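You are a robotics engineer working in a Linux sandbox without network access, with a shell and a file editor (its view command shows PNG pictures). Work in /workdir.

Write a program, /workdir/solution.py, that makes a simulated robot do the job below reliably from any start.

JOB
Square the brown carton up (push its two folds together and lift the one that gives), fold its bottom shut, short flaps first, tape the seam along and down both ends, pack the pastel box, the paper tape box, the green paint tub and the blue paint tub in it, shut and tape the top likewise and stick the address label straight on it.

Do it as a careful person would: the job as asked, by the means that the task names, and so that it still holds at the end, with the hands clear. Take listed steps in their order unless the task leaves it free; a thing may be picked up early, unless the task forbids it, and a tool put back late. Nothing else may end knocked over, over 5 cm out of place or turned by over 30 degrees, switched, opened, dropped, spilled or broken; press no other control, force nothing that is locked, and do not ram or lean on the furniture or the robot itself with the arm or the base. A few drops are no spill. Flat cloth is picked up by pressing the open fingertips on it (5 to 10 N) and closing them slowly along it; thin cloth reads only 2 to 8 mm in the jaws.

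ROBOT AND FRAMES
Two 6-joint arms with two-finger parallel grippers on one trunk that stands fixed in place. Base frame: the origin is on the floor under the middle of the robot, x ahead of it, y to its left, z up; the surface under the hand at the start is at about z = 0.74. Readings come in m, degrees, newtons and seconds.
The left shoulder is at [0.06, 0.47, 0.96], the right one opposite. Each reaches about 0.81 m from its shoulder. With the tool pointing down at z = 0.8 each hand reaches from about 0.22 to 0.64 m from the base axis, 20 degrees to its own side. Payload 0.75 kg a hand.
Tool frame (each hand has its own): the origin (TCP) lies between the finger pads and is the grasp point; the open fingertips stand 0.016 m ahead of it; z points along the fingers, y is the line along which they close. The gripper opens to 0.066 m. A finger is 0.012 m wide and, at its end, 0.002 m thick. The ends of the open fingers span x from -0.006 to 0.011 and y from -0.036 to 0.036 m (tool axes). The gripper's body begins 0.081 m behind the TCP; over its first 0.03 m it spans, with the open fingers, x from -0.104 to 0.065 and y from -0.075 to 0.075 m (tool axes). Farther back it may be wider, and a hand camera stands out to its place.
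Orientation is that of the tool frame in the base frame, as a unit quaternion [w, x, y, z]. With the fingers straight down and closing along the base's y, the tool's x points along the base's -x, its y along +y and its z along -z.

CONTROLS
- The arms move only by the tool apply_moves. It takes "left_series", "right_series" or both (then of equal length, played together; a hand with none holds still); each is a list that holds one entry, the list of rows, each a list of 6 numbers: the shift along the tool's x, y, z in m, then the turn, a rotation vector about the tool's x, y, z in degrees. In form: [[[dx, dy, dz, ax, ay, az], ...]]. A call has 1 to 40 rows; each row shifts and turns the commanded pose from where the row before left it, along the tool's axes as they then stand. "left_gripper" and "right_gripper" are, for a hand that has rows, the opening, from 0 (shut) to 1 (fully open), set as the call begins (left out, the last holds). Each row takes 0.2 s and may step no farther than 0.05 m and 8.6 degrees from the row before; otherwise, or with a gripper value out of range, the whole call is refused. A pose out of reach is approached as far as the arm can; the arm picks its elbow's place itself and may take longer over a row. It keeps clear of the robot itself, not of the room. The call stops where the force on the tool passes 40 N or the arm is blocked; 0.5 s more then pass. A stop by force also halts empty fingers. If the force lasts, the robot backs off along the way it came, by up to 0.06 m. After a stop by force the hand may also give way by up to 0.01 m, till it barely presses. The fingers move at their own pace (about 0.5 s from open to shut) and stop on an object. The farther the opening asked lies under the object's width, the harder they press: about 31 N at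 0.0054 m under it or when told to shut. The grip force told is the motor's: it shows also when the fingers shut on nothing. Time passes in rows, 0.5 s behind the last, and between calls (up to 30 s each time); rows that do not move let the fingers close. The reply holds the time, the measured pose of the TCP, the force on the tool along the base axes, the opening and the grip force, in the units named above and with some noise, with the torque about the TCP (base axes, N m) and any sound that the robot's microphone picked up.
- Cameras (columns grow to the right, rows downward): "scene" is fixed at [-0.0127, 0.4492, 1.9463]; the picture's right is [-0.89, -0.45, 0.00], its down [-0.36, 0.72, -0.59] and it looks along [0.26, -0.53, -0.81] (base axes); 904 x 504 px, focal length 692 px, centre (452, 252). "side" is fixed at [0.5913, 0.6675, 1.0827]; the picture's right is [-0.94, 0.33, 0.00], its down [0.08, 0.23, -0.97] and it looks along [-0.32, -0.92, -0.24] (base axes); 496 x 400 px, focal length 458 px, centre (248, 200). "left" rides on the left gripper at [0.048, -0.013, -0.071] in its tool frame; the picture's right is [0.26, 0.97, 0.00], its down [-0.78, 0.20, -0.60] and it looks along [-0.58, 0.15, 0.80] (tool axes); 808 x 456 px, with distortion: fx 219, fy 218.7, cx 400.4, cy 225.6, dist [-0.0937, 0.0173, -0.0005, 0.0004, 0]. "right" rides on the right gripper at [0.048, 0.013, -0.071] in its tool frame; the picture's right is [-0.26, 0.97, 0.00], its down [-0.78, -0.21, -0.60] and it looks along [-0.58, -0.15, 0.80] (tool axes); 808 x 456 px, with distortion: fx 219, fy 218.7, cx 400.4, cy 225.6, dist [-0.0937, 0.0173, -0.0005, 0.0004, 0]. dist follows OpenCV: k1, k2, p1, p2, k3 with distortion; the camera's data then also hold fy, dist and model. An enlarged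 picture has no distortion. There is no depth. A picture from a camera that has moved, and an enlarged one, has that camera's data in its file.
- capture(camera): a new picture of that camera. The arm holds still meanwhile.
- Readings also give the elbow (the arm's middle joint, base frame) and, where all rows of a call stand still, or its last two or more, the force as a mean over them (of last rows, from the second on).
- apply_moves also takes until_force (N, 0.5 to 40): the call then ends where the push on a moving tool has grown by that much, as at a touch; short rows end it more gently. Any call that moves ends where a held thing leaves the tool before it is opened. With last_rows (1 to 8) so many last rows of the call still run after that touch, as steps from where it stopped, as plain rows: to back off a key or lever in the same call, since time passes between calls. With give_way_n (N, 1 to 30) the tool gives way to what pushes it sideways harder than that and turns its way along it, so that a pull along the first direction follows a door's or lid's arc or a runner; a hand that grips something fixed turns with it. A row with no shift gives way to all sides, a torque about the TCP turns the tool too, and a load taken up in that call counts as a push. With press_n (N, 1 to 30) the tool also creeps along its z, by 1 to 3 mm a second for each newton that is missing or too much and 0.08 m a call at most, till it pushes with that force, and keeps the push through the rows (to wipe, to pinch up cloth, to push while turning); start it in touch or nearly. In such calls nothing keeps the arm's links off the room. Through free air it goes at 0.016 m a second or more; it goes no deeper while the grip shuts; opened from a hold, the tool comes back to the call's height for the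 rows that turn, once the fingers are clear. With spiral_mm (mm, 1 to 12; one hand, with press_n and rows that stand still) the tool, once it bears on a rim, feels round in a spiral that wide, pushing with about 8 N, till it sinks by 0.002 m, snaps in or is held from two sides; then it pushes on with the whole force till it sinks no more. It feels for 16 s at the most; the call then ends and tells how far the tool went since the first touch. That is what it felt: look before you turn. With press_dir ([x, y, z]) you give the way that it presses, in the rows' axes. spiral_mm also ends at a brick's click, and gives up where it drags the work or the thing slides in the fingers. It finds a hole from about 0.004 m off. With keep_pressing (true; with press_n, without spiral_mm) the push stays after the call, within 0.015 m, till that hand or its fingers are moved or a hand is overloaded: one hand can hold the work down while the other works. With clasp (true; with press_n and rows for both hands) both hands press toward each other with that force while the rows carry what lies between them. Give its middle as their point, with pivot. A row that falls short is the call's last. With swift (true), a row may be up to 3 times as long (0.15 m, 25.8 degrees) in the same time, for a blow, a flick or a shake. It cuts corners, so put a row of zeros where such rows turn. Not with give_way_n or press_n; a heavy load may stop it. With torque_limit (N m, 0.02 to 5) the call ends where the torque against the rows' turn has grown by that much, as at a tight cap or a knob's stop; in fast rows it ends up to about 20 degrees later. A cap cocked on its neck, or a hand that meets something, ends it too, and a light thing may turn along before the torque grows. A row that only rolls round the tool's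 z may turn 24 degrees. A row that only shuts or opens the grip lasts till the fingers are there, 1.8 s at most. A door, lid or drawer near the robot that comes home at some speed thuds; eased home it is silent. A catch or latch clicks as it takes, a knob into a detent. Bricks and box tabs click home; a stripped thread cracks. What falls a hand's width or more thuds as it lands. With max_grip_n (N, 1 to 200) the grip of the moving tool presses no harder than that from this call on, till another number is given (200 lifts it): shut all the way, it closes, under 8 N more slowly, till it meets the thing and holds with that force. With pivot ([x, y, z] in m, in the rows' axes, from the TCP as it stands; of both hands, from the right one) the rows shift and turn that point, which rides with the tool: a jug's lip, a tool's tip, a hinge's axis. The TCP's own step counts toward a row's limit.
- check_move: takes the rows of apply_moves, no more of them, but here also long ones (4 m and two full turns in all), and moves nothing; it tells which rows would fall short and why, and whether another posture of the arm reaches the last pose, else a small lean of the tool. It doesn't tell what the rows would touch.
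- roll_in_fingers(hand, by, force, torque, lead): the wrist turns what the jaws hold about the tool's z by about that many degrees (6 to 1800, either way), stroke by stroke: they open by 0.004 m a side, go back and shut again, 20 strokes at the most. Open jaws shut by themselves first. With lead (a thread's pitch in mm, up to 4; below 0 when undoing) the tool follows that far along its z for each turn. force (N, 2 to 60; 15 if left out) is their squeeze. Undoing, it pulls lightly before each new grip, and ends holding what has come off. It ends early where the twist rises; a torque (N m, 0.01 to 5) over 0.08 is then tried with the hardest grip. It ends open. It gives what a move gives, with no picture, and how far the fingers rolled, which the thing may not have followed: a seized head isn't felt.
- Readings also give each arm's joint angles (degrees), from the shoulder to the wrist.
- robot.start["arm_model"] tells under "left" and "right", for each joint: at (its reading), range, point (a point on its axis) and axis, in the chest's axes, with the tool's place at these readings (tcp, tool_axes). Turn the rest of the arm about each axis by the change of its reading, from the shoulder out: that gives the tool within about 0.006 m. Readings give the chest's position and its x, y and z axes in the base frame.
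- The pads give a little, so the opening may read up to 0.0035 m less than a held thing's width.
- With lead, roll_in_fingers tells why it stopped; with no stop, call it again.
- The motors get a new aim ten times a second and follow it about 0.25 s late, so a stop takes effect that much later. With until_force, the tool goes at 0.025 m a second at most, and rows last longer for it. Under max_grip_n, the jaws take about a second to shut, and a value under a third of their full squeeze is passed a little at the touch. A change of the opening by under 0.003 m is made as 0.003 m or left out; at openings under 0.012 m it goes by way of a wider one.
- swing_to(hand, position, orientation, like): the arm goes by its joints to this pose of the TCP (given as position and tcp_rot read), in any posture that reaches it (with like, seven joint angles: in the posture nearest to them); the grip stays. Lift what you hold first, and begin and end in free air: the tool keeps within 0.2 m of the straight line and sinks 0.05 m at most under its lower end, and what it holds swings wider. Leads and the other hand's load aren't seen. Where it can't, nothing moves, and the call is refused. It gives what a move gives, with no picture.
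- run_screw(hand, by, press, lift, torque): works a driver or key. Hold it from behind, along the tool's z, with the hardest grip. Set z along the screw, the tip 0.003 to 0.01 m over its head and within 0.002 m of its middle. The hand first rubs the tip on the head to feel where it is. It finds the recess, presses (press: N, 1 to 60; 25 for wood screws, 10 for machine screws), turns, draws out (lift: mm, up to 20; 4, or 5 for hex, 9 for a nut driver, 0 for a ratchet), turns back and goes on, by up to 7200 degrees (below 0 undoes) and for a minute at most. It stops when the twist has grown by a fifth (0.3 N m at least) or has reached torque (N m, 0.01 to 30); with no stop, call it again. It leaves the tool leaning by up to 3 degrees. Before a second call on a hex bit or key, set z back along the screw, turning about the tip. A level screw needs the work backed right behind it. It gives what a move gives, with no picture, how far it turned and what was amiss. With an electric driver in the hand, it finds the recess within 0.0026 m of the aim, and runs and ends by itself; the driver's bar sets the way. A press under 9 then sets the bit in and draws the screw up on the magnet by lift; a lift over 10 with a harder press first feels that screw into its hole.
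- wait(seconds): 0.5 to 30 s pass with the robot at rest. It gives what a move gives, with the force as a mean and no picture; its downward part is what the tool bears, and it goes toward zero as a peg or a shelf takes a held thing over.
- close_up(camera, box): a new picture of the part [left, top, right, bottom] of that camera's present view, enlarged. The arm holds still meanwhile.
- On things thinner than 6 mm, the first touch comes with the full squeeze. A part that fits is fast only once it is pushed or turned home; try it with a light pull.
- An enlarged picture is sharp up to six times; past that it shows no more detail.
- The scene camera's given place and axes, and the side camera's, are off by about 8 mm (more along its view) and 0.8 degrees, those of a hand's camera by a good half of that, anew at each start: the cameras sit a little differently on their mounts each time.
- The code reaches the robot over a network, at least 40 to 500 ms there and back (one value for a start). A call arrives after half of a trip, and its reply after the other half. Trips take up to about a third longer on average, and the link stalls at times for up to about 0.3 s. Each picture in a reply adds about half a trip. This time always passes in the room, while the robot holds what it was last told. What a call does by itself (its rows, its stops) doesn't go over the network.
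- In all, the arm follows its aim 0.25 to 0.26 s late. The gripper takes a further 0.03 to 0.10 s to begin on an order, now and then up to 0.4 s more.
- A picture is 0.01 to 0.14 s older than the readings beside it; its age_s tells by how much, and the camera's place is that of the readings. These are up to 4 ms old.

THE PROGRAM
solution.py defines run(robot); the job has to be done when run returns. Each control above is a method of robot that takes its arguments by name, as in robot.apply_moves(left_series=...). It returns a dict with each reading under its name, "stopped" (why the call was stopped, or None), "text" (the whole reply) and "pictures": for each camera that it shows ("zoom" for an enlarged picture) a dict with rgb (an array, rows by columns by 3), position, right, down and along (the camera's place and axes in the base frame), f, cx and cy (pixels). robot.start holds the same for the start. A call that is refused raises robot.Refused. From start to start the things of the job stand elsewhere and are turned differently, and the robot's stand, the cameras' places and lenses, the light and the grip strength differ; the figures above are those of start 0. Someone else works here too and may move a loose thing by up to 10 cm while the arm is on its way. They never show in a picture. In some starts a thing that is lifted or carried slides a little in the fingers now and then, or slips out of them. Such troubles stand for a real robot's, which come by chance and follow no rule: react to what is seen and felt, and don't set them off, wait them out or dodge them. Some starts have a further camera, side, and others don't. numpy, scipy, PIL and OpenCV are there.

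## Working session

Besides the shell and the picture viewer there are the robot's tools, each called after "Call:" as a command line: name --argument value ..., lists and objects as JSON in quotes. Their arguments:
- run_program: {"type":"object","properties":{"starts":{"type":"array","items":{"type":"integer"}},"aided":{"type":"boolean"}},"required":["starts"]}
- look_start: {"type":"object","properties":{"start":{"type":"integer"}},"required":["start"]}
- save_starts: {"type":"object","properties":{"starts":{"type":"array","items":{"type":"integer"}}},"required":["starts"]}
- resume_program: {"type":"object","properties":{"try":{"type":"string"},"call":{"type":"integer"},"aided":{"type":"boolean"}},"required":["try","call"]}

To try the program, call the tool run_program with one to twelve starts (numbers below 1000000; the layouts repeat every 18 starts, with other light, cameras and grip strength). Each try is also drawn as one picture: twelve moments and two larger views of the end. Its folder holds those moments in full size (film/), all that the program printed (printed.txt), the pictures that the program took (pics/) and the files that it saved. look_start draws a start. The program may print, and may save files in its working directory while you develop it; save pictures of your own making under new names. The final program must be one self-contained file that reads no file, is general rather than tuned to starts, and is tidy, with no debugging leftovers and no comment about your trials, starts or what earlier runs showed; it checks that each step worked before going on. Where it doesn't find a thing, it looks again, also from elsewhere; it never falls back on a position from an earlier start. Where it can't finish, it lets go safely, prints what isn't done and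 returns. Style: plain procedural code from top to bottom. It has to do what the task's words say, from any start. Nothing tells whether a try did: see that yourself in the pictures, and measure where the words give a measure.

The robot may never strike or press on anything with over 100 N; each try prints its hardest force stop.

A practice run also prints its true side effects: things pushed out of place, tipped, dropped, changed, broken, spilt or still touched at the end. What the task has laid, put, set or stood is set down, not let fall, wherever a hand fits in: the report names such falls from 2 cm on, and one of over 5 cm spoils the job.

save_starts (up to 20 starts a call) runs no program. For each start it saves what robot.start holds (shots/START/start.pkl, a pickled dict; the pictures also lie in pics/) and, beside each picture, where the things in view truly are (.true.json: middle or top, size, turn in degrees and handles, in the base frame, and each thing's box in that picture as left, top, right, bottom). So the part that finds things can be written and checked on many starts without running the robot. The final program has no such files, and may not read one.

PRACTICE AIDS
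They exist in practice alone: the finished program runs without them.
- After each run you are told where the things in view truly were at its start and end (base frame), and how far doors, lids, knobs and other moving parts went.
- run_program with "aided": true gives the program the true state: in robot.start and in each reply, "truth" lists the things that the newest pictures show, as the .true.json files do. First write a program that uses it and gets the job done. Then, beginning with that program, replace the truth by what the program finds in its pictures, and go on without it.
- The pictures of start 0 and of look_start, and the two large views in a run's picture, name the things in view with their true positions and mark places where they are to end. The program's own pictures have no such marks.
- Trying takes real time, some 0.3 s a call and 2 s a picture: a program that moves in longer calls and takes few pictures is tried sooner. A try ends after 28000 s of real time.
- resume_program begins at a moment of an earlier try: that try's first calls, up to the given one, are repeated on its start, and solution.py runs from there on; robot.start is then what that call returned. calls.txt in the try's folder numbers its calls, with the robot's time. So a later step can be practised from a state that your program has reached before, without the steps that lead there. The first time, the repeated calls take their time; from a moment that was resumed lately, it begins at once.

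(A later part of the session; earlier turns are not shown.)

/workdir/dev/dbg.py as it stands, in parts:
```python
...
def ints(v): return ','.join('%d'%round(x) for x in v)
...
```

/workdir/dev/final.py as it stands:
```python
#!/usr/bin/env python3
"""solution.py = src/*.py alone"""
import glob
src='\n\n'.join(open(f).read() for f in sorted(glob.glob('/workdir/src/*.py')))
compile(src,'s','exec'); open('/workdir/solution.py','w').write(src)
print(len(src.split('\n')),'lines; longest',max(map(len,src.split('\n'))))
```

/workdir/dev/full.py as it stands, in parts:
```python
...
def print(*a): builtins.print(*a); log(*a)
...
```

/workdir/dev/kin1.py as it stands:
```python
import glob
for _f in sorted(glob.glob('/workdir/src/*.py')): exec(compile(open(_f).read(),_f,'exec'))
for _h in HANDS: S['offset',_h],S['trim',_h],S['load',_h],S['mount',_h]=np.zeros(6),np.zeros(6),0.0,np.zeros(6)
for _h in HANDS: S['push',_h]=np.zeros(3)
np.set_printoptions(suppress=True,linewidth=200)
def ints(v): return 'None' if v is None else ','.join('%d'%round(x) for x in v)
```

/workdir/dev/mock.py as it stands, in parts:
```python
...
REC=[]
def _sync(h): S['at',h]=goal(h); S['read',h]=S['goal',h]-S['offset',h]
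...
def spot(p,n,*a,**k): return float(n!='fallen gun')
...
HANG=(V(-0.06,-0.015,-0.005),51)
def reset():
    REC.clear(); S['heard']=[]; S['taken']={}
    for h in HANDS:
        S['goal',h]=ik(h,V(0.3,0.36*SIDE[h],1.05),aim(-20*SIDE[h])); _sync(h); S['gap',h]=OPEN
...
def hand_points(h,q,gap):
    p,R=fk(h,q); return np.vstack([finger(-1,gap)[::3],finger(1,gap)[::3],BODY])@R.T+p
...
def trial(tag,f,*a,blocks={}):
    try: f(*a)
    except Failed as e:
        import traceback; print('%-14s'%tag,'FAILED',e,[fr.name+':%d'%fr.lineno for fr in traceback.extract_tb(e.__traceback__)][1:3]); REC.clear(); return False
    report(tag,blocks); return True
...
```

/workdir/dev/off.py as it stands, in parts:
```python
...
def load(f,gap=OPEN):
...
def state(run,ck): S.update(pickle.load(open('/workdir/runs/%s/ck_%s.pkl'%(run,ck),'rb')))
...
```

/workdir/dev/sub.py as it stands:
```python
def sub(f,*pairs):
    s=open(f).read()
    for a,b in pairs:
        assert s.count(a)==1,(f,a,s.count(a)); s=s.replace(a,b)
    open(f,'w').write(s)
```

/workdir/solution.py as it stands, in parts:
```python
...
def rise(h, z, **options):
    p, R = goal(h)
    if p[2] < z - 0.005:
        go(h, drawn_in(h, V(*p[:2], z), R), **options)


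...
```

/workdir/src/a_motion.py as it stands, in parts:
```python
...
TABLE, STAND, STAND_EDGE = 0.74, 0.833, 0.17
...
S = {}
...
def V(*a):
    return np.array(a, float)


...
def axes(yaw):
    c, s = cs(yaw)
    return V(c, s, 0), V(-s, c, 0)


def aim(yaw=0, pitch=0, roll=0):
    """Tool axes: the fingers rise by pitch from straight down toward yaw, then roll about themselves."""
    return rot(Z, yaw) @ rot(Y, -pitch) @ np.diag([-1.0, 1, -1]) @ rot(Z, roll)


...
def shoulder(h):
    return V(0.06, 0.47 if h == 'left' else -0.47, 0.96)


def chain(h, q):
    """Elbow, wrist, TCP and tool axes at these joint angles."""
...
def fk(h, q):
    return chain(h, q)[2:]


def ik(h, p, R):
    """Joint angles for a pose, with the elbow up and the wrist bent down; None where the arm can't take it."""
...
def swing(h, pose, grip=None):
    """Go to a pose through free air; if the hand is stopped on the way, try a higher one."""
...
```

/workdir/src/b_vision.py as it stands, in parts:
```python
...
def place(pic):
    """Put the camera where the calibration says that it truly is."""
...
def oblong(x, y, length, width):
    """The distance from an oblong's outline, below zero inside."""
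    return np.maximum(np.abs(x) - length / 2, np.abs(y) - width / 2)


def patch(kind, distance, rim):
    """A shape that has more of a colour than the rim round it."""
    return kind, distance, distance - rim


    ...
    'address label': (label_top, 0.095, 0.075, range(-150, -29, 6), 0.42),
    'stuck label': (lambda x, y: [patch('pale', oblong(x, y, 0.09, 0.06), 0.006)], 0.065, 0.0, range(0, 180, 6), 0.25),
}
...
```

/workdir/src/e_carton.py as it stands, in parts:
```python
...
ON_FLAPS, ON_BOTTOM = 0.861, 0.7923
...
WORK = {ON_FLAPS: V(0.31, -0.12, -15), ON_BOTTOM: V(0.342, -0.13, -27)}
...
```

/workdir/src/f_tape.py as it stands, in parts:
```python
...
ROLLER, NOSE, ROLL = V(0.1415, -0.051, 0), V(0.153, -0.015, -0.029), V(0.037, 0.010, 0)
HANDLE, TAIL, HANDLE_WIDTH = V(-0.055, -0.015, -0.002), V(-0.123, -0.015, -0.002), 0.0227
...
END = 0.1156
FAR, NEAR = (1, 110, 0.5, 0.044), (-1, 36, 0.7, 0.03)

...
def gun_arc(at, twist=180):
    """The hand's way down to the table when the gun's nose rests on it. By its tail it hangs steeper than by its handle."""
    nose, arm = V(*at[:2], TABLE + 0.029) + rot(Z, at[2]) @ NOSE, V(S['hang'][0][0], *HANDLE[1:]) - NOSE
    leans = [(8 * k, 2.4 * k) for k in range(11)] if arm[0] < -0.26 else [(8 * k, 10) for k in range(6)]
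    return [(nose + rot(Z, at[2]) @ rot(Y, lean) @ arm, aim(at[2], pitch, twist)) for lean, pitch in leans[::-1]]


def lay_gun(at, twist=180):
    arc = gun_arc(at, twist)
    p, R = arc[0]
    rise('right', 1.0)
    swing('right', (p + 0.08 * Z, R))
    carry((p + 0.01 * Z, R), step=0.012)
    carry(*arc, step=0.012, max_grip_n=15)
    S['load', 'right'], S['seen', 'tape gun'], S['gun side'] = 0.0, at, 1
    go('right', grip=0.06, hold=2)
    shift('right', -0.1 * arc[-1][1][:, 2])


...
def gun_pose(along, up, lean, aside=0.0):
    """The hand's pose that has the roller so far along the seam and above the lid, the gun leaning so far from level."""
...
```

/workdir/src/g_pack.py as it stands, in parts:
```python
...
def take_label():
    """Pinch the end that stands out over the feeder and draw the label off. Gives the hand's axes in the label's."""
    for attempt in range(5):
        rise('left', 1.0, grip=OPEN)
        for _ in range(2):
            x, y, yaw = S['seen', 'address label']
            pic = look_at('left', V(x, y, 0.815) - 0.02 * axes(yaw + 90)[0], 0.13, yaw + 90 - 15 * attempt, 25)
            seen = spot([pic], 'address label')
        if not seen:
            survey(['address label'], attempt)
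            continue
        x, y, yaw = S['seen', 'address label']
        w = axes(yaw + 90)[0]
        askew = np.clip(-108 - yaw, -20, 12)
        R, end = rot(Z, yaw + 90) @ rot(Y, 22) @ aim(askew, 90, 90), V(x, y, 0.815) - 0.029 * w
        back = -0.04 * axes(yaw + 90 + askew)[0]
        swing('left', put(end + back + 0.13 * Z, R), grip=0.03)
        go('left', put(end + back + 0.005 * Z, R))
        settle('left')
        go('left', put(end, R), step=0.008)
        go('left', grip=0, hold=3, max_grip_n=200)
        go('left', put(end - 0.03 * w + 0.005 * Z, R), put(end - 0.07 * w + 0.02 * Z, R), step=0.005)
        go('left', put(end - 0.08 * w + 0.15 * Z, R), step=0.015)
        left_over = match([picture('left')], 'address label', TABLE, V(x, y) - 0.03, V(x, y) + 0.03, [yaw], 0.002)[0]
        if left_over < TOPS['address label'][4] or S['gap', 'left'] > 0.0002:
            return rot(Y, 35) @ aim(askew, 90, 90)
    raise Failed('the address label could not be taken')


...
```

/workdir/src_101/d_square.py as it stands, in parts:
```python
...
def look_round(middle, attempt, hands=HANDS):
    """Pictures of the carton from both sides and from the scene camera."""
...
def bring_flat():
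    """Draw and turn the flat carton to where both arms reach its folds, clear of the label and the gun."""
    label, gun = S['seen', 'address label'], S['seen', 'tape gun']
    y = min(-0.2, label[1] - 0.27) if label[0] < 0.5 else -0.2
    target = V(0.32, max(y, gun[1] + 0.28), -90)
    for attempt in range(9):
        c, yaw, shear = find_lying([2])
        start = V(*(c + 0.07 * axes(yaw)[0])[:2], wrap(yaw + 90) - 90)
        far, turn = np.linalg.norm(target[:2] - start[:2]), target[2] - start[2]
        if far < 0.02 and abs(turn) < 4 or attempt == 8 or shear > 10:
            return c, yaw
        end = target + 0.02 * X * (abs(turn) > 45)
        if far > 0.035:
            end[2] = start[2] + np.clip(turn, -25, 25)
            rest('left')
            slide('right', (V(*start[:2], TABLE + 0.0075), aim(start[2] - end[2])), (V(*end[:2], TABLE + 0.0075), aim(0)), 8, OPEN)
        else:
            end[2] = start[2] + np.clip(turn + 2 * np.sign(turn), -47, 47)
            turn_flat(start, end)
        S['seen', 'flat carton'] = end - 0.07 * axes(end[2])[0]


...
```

```bash
cd /workdir && grep -h "would meet" runs/103_start160/log.txt | cut -c1-260; sed -n '336,342p' runs/103_start160/calls.txt; grep -l "would meet" runs/*/log.txt | tail; cat > dev/t34.py <<'EOF'
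exec(open('/workdir/dev/mock.py').read())
import pickle
st=pickle.load(open('/workdir/runs/103_start160/ck_6.pkl','rb')); print(st['offset','right'],st['gun home'])
for level,key in ((ON_FLAPS,0),(ON_BOTTOM,1)):
    reset(); S['offset','right']=st['offset','right']; S['level']=level; S['seen','carton']=WORK[level]; S['hang']=HANG
    S['goal','right']=ik('right',*gun_pose(0.05,0.08,70,-0.12)); _sync('right'); REC.clear()
    lay_gun(V(0.334,-0.55,-1))
    for n,(h,q,gap,_,s) in enumerate(REC[:26:2]):
        p,R=fk(h,q); P=hand_points(h,q,gap); G=R@aim(0,51,180).T; nose=p+G@(NOSE-HANDLE)
        print(2*n,ints(p*1000),'q',ints(q),'wrist',ints(chain(h,q)[1]*1000),'base dist %d'%(np.hypot(P[:,0]-0.06,P[:,1]+0.47).min()*1000),'nose',ints(nose*1000))
EOF
python3 dev/t34.py
```

```text
 338 >> apply_moves  right hand out of reach, approached as far as the arm can: row 14 (row 14: the arm would meet the robot's body
 417 >> apply_moves  right hand out of reach, approached as far as the arm can: row 16 (row 16: the arm would meet the robot's body
336 872.2 s apply_moves
337 874.6 s apply_moves
338 878.1 s apply_moves
339 879.2 s wait
340 880.1 s swing_to
341 881.9 s apply_moves
342 884.0 s apply_moves
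runs/072_start16/log.txt
runs/083_start7/log.txt
runs/084_start7/log.txt
runs/087_start37/log.txt
runs/087_start48/log.txt
runs/090_start37/log.txt
runs/091_start55/log.txt
runs/098_start112/log.txt
runs/098_start121/log.txt
runs/103_start160/log.txt
[-0.11448887  0.10326532  0.32219364 -0.14529399  1.25810664  0.87232235] [ 0.341 -0.549 -2.   ]
0 296,-246,1187 q 39,-29,103,8,65,-35 wrist 210,-349,1336 base dist 173 nose 358,-240,987
2 299,-269,1172 q 36,-31,106,7,66,-19 wrist 211,-361,1326 base dist 161 nose 333,-259,966
4 303,-292,1157 q 33,-33,109,6,67,-4 wrist 212,-373,1316 base dist 152 nose 312,-270,949
6 306,-315,1142 q 29,-34,112,5,68,10 wrist 215,-385,1306 base dist 148 nose 298,-275,937
8 309,-337,1128 q 25,-34,114,5,68,24 wrist 219,-397,1296 base dist 148 nose 292,-276,928
10 312,-360,1113 q 20,-35,116,5,68,38 wrist 224,-410,1285 base dist 151 nose 296,-276,921
12 315,-383,1098 q 15,-35,118,5,69,51 wrist 230,-424,1274 base dist 153 nose 309,-279,916
14 319,-406,1083 q 10,-34,120,5,69,64 wrist 237,-438,1262 base dist 150 nose 330,-287,910
16 322,-428,1068 q 5,-33,122,5,68,77 wrist 245,-453,1251 base dist 150 nose 357,-302,904
18 325,-451,1053 q 0,-32,123,5,68,90 wrist 254,-469,1239 base dist 157 nose 387,-326,896
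20 328,-474,1038 q -4,-29,124,5,67,103 wrist 264,-486,1227 base dist 156 nose 418,-360,886
22 331,-497,1023 q -9,-27,124,5,66,116 wrist 274,-504,1214 base dist 162 nose 445,-403,874
24 335,-520,1008 q -13,-23,124,5,65,130 wrist 285,-523,1201 base dist 177 nose 466,-454,858
0 305,-252,1121 q 44,-31,117,-6,53,-14 wrist 199,-333,1270 base dist 169 nose 365,-259,920
2 307,-277,1109 q 41,-33,119,-6,55,2 wrist 202,-346,1264 base dist 161 nose 340,-274,902
4 310,-302,1098 q 37,-34,121,-6,57,17 wrist 206,-359,1258 base dist 156 nose 321,-282,889
6 313,-327,1086 q 33,-34,122,-6,59,32 wrist 211,-372,1252 base dist 156 nose 310,-284,881
8 316,-352,1075 q 28,-35,124,-5,60,46 wrist 218,-387,1246 base dist 159 nose 310,-285,876
10 319,-377,1063 q 22,-34,125,-4,61,59 wrist 226,-403,1239 base dist 154 nose 321,-288,874
12 322,-402,1052 q 16,-34,126,-2,62,72 wrist 236,-419,1232 base dist 152 nose 341,-296,872
14 325,-427,1040 q 10,-33,127,-1,62,85 wrist 246,-438,1224 base dist 154 nose 368,-312,871
16 328,-452,1029 q 4,-31,127,0,63,98 wrist 256,-457,1216 base dist 157 nose 398,-338,868
18 331,-477,1018 q -2,-28,127,1,63,111 wrist 268,-478,1207 base dist 157 nose 428,-376,862
20 334,-502,1006 q -8,-25,126,2,63,124 wrist 279,-501,1199 base dist 167 nose 454,-423,854
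22 337,-528,995 q -14,-22,125,3,63,137 wrist 290,-525,1189 base dist 178 nose 473,-478,843
24 339,-553,983 q -19,-18,124,4,63,151 wrist 301,-551,1180 base dist 174 nose 481,-537,829
```

```bash
cd /workdir && for r in 098_start112 098_start121 091_start55; do grep -B2 -A1 "would meet" runs/$r/log.txt | cut -c1-140 | head -8; echo; done
```

```text
MARK 6 325 t 871
== 6 turn the carton over
 329 >> apply_moves  right hand out of reach, approached as far as the arm can: row 3 (row 3: the arm would meet the robot's body; 
 347   fit 0.84 305,-129 0.2 91.3 2.6 3.4

       gun in tool 47,-16,43 tilt 90 [0.984, 1.315]
 314 >> apply_moves stopped in row 7 (right hand): the held thing left the tool; the commanded pose is now the measured 
 318 >> apply_moves  right hand out of reach, approached as far as the arm can: row 17 (row 17: the arm would meet the robot's body
       T blue tape gun 371,-594,769 yaw 29.0 tilt 0 [0.74, 0.798]

MARK 3 252 t 630
== 3 stand it bottom up
 255 >> apply_moves  left hand out of reach, approached as far as the arm can: row 5 (row 5: the arm would meet the robot's body; s
 261 >> apply_moves  left hand out of reach, approached as far as the arm can: row 1 (row 1: the arm would meet the robot's body; s
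 265 >> apply_moves  left hand out of reach, approached as far as the arm can: row 1 (row 1: the arm would meet the robot's body; s
 269 >> apply_moves  left hand out of reach, approached as far as the arm can: row 1 (row 1: the arm would meet the robot's body; s
 273 >> apply_moves  left hand out of reach, approached as far as the arm can: row 1 (row 1: the arm would meet the robot's body; s
 286   fit 0.91 296,-143 -77.7 88.2 -3.2 2.0
```

```bash
cd /workdir && python3 - <<'EOF'
exec(open('/workdir/dev/sub.py').read())
sub('/workdir/src/d_square.py',
('''    target = V(0.32, max(y, gun[1] + 0.28), -90)
''','''    target = V(0.32, max(y, gun[1] + 0.28), -90 + np.clip(250 * (0.496 - label[0]), 0, 5))
'''),
('''        if far < 0.02 and abs(turn) < 4 or attempt == 8 or shear > 10:
''','''        hand_passes = (label - c) @ axes(yaw)[1] > 0.161 - 0.002 * attempt
        if far < 0.02 and abs(turn) < 4 and hand_passes or attempt == 8 or shear > 10:
'''))
sub('/workdir/src/b_vision.py',
("""    'stuck label':""","""    'label outline': (lambda x, y: [patch('paper', oblong(x, y, 0.06, 0.09), 0.008)], 0.065, 0.075, range(-150, -29, 6), 0.45),
    'stuck label':"""))
sub('/workdir/src/g_pack.py',
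("""        x, y, yaw = S['seen', 'address label']
        w = axes(yaw + 90)[0]
""","""        S['seen', 'label outline'] = S['seen', 'address label']
        spot([pic], 'label outline', TABLE, 0.015)
        x, y, yaw = S['seen', 'label outline']
        w = axes(yaw + 90)[0]
"""))
sub('/workdir/src/f_tape.py',
("(-1, 36, 0.7, 0.03)","(-1, 36, 0.7, 0.036)"),
('''def lay_gun(at, twist=180):
    arc = gun_arc(at, twist)
    p, R = arc[0]
    rise('right', 1.0)
    swing('right', (p + 0.08 * Z, R))
''','''def lay_gun(at, twist=180):
    """Lay the gun down at a place. The hand turns on the way there, and does so well away from its own shoulder."""
    arc = gun_arc(at, twist)
    p, R = arc[0]
    rise('right', 1.0)
    swing('right', (V(max(p[0], 0.39), p[1], p[2] + 0.08), R))
'''))
EOF
cat > dev/lb3.py <<'EOF'
exec(open('/workdir/dev/off.py').read())
o=[]
for d in sorted(glob.glob('/workdir/runs/10[13]_*')):
    run=d.split('/')[-1]
    try: state(run,'11')
    except Exception: continue
    t=S['truth'].get('address label'); fs=sorted(glob.glob(d+'/pics/*_left.png'))
    pic=load(fs[-2]); tr=V(*t['centre'][:2],t['yaw']); spot([pic],'address label'); S['seen', 'label outline'] = S['seen', 'address label']
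    sc=spot([pic], 'label outline', TABLE, 0.015); o.append('%.2f %s'%(sc,ints((S['seen','label outline']-tr)*V(1000,1000,1))))
print(' | '.join(o))
EOF
python3 dev/lb3.py; cat > dev/t35.py <<'EOF'
exec(open('/workdir/dev/mock.py').read())
S['seen','tape gun']=V(0.372,-0.609,10)
for lab,start in ((V(0.474,0.038,-90),V(0.328,-0.235,-93.5)),(V(0.474,0.038,-90),V(0.335,-0.22,-88)),(V(0.49,0.07,-90),V(0.335,-0.19,-93))):
    reset(); target = V(0.32, min(-0.2,lab[1]-0.27), -90 + np.clip(250 * (0.496 - lab[0]), 0, 5)); print(target)
    c=target-0.07*axes(target[2])[0]; c[2]=TABLE; print((lab-c)@axes(target[2])[1])
    look_round(V(0.32,-0.17,0.79),0); REC.clear(); B={'l':(lab,0.06,0.09,0.816),'f':(lab+0.038*axes(lab[2])[1],0.12,0.118,0.815),'gun':(S['seen','tape gun'],0.31,0.13,0.795)}
    trial('turn',turn_flat,start,target+2*Z,blocks=B); look_round(V(0.32,-0.17,0.79),0); REC.clear()
    for dy in (0,4):
        trial('push',push_folds,c,target[2]+dy,2,0,blocks=B); look_round(V(0.32,-0.17,0.79),0); REC.clear(); S['tube']=c,target[2]+dy,84; trial('stand',stand_up,blocks=B); trial('short',fold_short,blocks=B)
EOF
python3 dev/t35.py; python3 dev/t32.py 60 | tail -n +8
```

```text
0.62 -3,-2,0 | 0.63 -6,-1,0 | 0.59 -8,1,0 | 0.65 -4,3,0 | 0.60 8,0,1 | 0.62 -2,3,-1 | 0.60 3,-1,0 | 0.64 -4,-5,0 | 0.61 -5,3,1 | 0.62 1,-5,0 | 0.57 5,-4,-1 | 0.63 -5,3,0 | 0.62 -3,0,0 | 0.62 0,0,0 | 0.61 -2,-4,0 | 0.58 -1,-6,0 | 0.58 8,1,1 | 0.58 0,1,-1 | 0.65 -3,6,0 | 0.60 6,2,0 | 0.59 -6,-1,0 | 0.59 4,-2,0
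[  0.32   -0.232 -85.   ]
0.17694603404799653
turn           l str 529 lim q2 15 q5 17 jump 8 z 744 | r str 306 lim q3 27 q5 20 jump 7 z 745
push           l str 457 lim q2 22 q5 16 jump 15 z 738 | r str 308 lim q3 27 q5 40 jump 6 z 745 gun 13
stand          l str 465 lim q2 19 q5 32 jump 10 z 754 | r str 315 lim q2 24 q5 66 jump 8 z 754
short          l str 552 lim q2 35 q5 43 jump 6 z 865 | r str 392 lim q3 39 q5 47 jump 6 z 865
push           l str 535 lim q4 19 q5 12 jump 19 z 738 | r str 378 lim q5 43 q5 43 jump 6 z 745 gun 14
stand          l str 461 lim q4 18 q5 32 jump 10 z 754 | r str 332 lim q2 24 q5 65 jump 8 z 754
short          l str 549 lim q2 35 q5 43 jump 6 z 865 | r str 400 lim q3 40 q5 49 jump 7 z 865
[  0.32   -0.232 -85.   ]
0.17694603404799653
turn           l str 525 lim q2 17 q5 17 jump 7 z 744 l 14 | r str 320 lim q3 27 q5 20 jump 7 z 745
push           l str 457 lim q2 22 q5 16 jump 15 z 738 | r str 308 lim q3 27 q5 40 jump 6 z 745 gun 13
stand          l str 465 lim q2 19 q5 32 jump 10 z 754 | r str 315 lim q2 24 q5 66 jump 8 z 754
short          l str 552 lim q2 35 q5 43 jump 6 z 865 | r str 392 lim q3 39 q5 47 jump 6 z 865
push           l str 535 lim q4 19 q5 12 jump 19 z 738 | r str 378 lim q5 43 q5 43 jump 6 z 745 gun 14
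stand          l str 461 lim q4 18 q5 32 jump 10 z 754 | r str 332 lim q2 24 q5 65 jump 8 z 754
short          l str 549 lim q2 35 q5 43 jump 6 z 865 | r str 400 lim q3 40 q5 49 jump 7 z 865
[  0.32  -0.2  -88.5 ]
0.1770095212889705
turn           l str 517 lim q2 20 q5 22 jump 6 z 744 | r str 334 lim q3 27 q5 21 jump 7 z 745
push           l str 438 lim q2 24 q5 20 jump 10 z 738 | r str 289 lim q3 26 q5 36 jump 7 z 745
stand          l str 465 lim q2 20 q5 33 jump 10 z 754 | r str 304 lim q2 25 q5 65 jump 8 z 754
short          l str 555 lim q2 34 q5 44 jump 6 z 865 | r str 385 lim q3 39 q5 46 jump 6 z 865
push           l str 538 lim q2 25 q5 16 jump 12 z 738 | r str 372 lim q3 42 q5 39 jump 6 z 745
stand          l str 461 lim q2 21 q5 33 jump 10 z 754 | r str 316 lim q2 24 q5 65 jump 9 z 754
short          l str 552 lim q2 35 q5 43 jump 6 z 865 | r str 393 lim q3 39 q5 47 jump 6 z 865
```

```bash
cd /workdir && python3 dev/final.py && wc -l solution.py && python3 -m py_compile solution.py && head -60 solution.py && ls
```

```text
1792 lines; longest 135
1791 solution.py
"""Square a flat carton up, fold and tape its bottom, pack it, fold and tape its top and stick the label on.

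The steps are listed in STEPS, at the end. Lengths are in m, angles in degrees and forces in N; a pose is a point and
the tool's axes, a place on the table is x, y and yaw. S holds what is known so far: each arm's calibration, goal and
readings, and where each thing was last seen.
"""
from itertools import product

import numpy as np
import cv2
from scipy.ndimage import map_coordinates
from scipy.optimize import least_squares
from scipy.spatial.transform import Rotation

HANDS = ('left', 'right')
X, Y, Z = np.eye(3)
TABLE, STAND, STAND_EDGE = 0.74, 0.833, 0.17
OPEN = 0.066
TIP = np.array([0.002, 0.0, 0.016])
LIMITS = np.array([[-175, 175], [-104, 70], [2, 178], [-175, 175], [-105, 126], [-175, 175]], float)
GIVE = np.array([0.57, 0.22, 0.22, 0.9, 0.9, 0.0])
WRIST_TO_TOOL = np.array([[0, 0, 1], [0, 1, 0], [-1, 0, 0.0]])
S = {}


class Failed(Exception):
    """A step could not be done."""


# ---------------------------------------------------------------- geometry

def V(*a):
    return np.array(a, float)


def cs(deg):
    return np.cos(np.radians(deg)), np.sin(np.radians(deg))


def wrap(deg, period=360):
    return (deg + period / 2) % period - period / 2


def rot(axis, deg):
    c, s = cs(deg)
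    x, y, z = axis
    return c * np.eye(3) + s * np.array([[0, -z, y], [z, 0, -x], [-y, x, 0]]) + (1 - c) * np.outer(axis, axis)


def turn_of(R):
    return np.degrees(Rotation.from_matrix(R).as_rotvec())


def turned(vector):
    return Rotation.from_rotvec(np.radians(vector)).as_matrix()


def heading(d):
    return np.degrees(np.arctan2(d[1], d[0]))

__pycache__
dev
pics
runs
shots
solution.py
src
src_101
start0
```

```bash
cd /workdir && grep -c "truth" solution.py; ls runs | tail -3; cp -r src src_104
```

```text
0
103_start159
103_start160
103_start161
```

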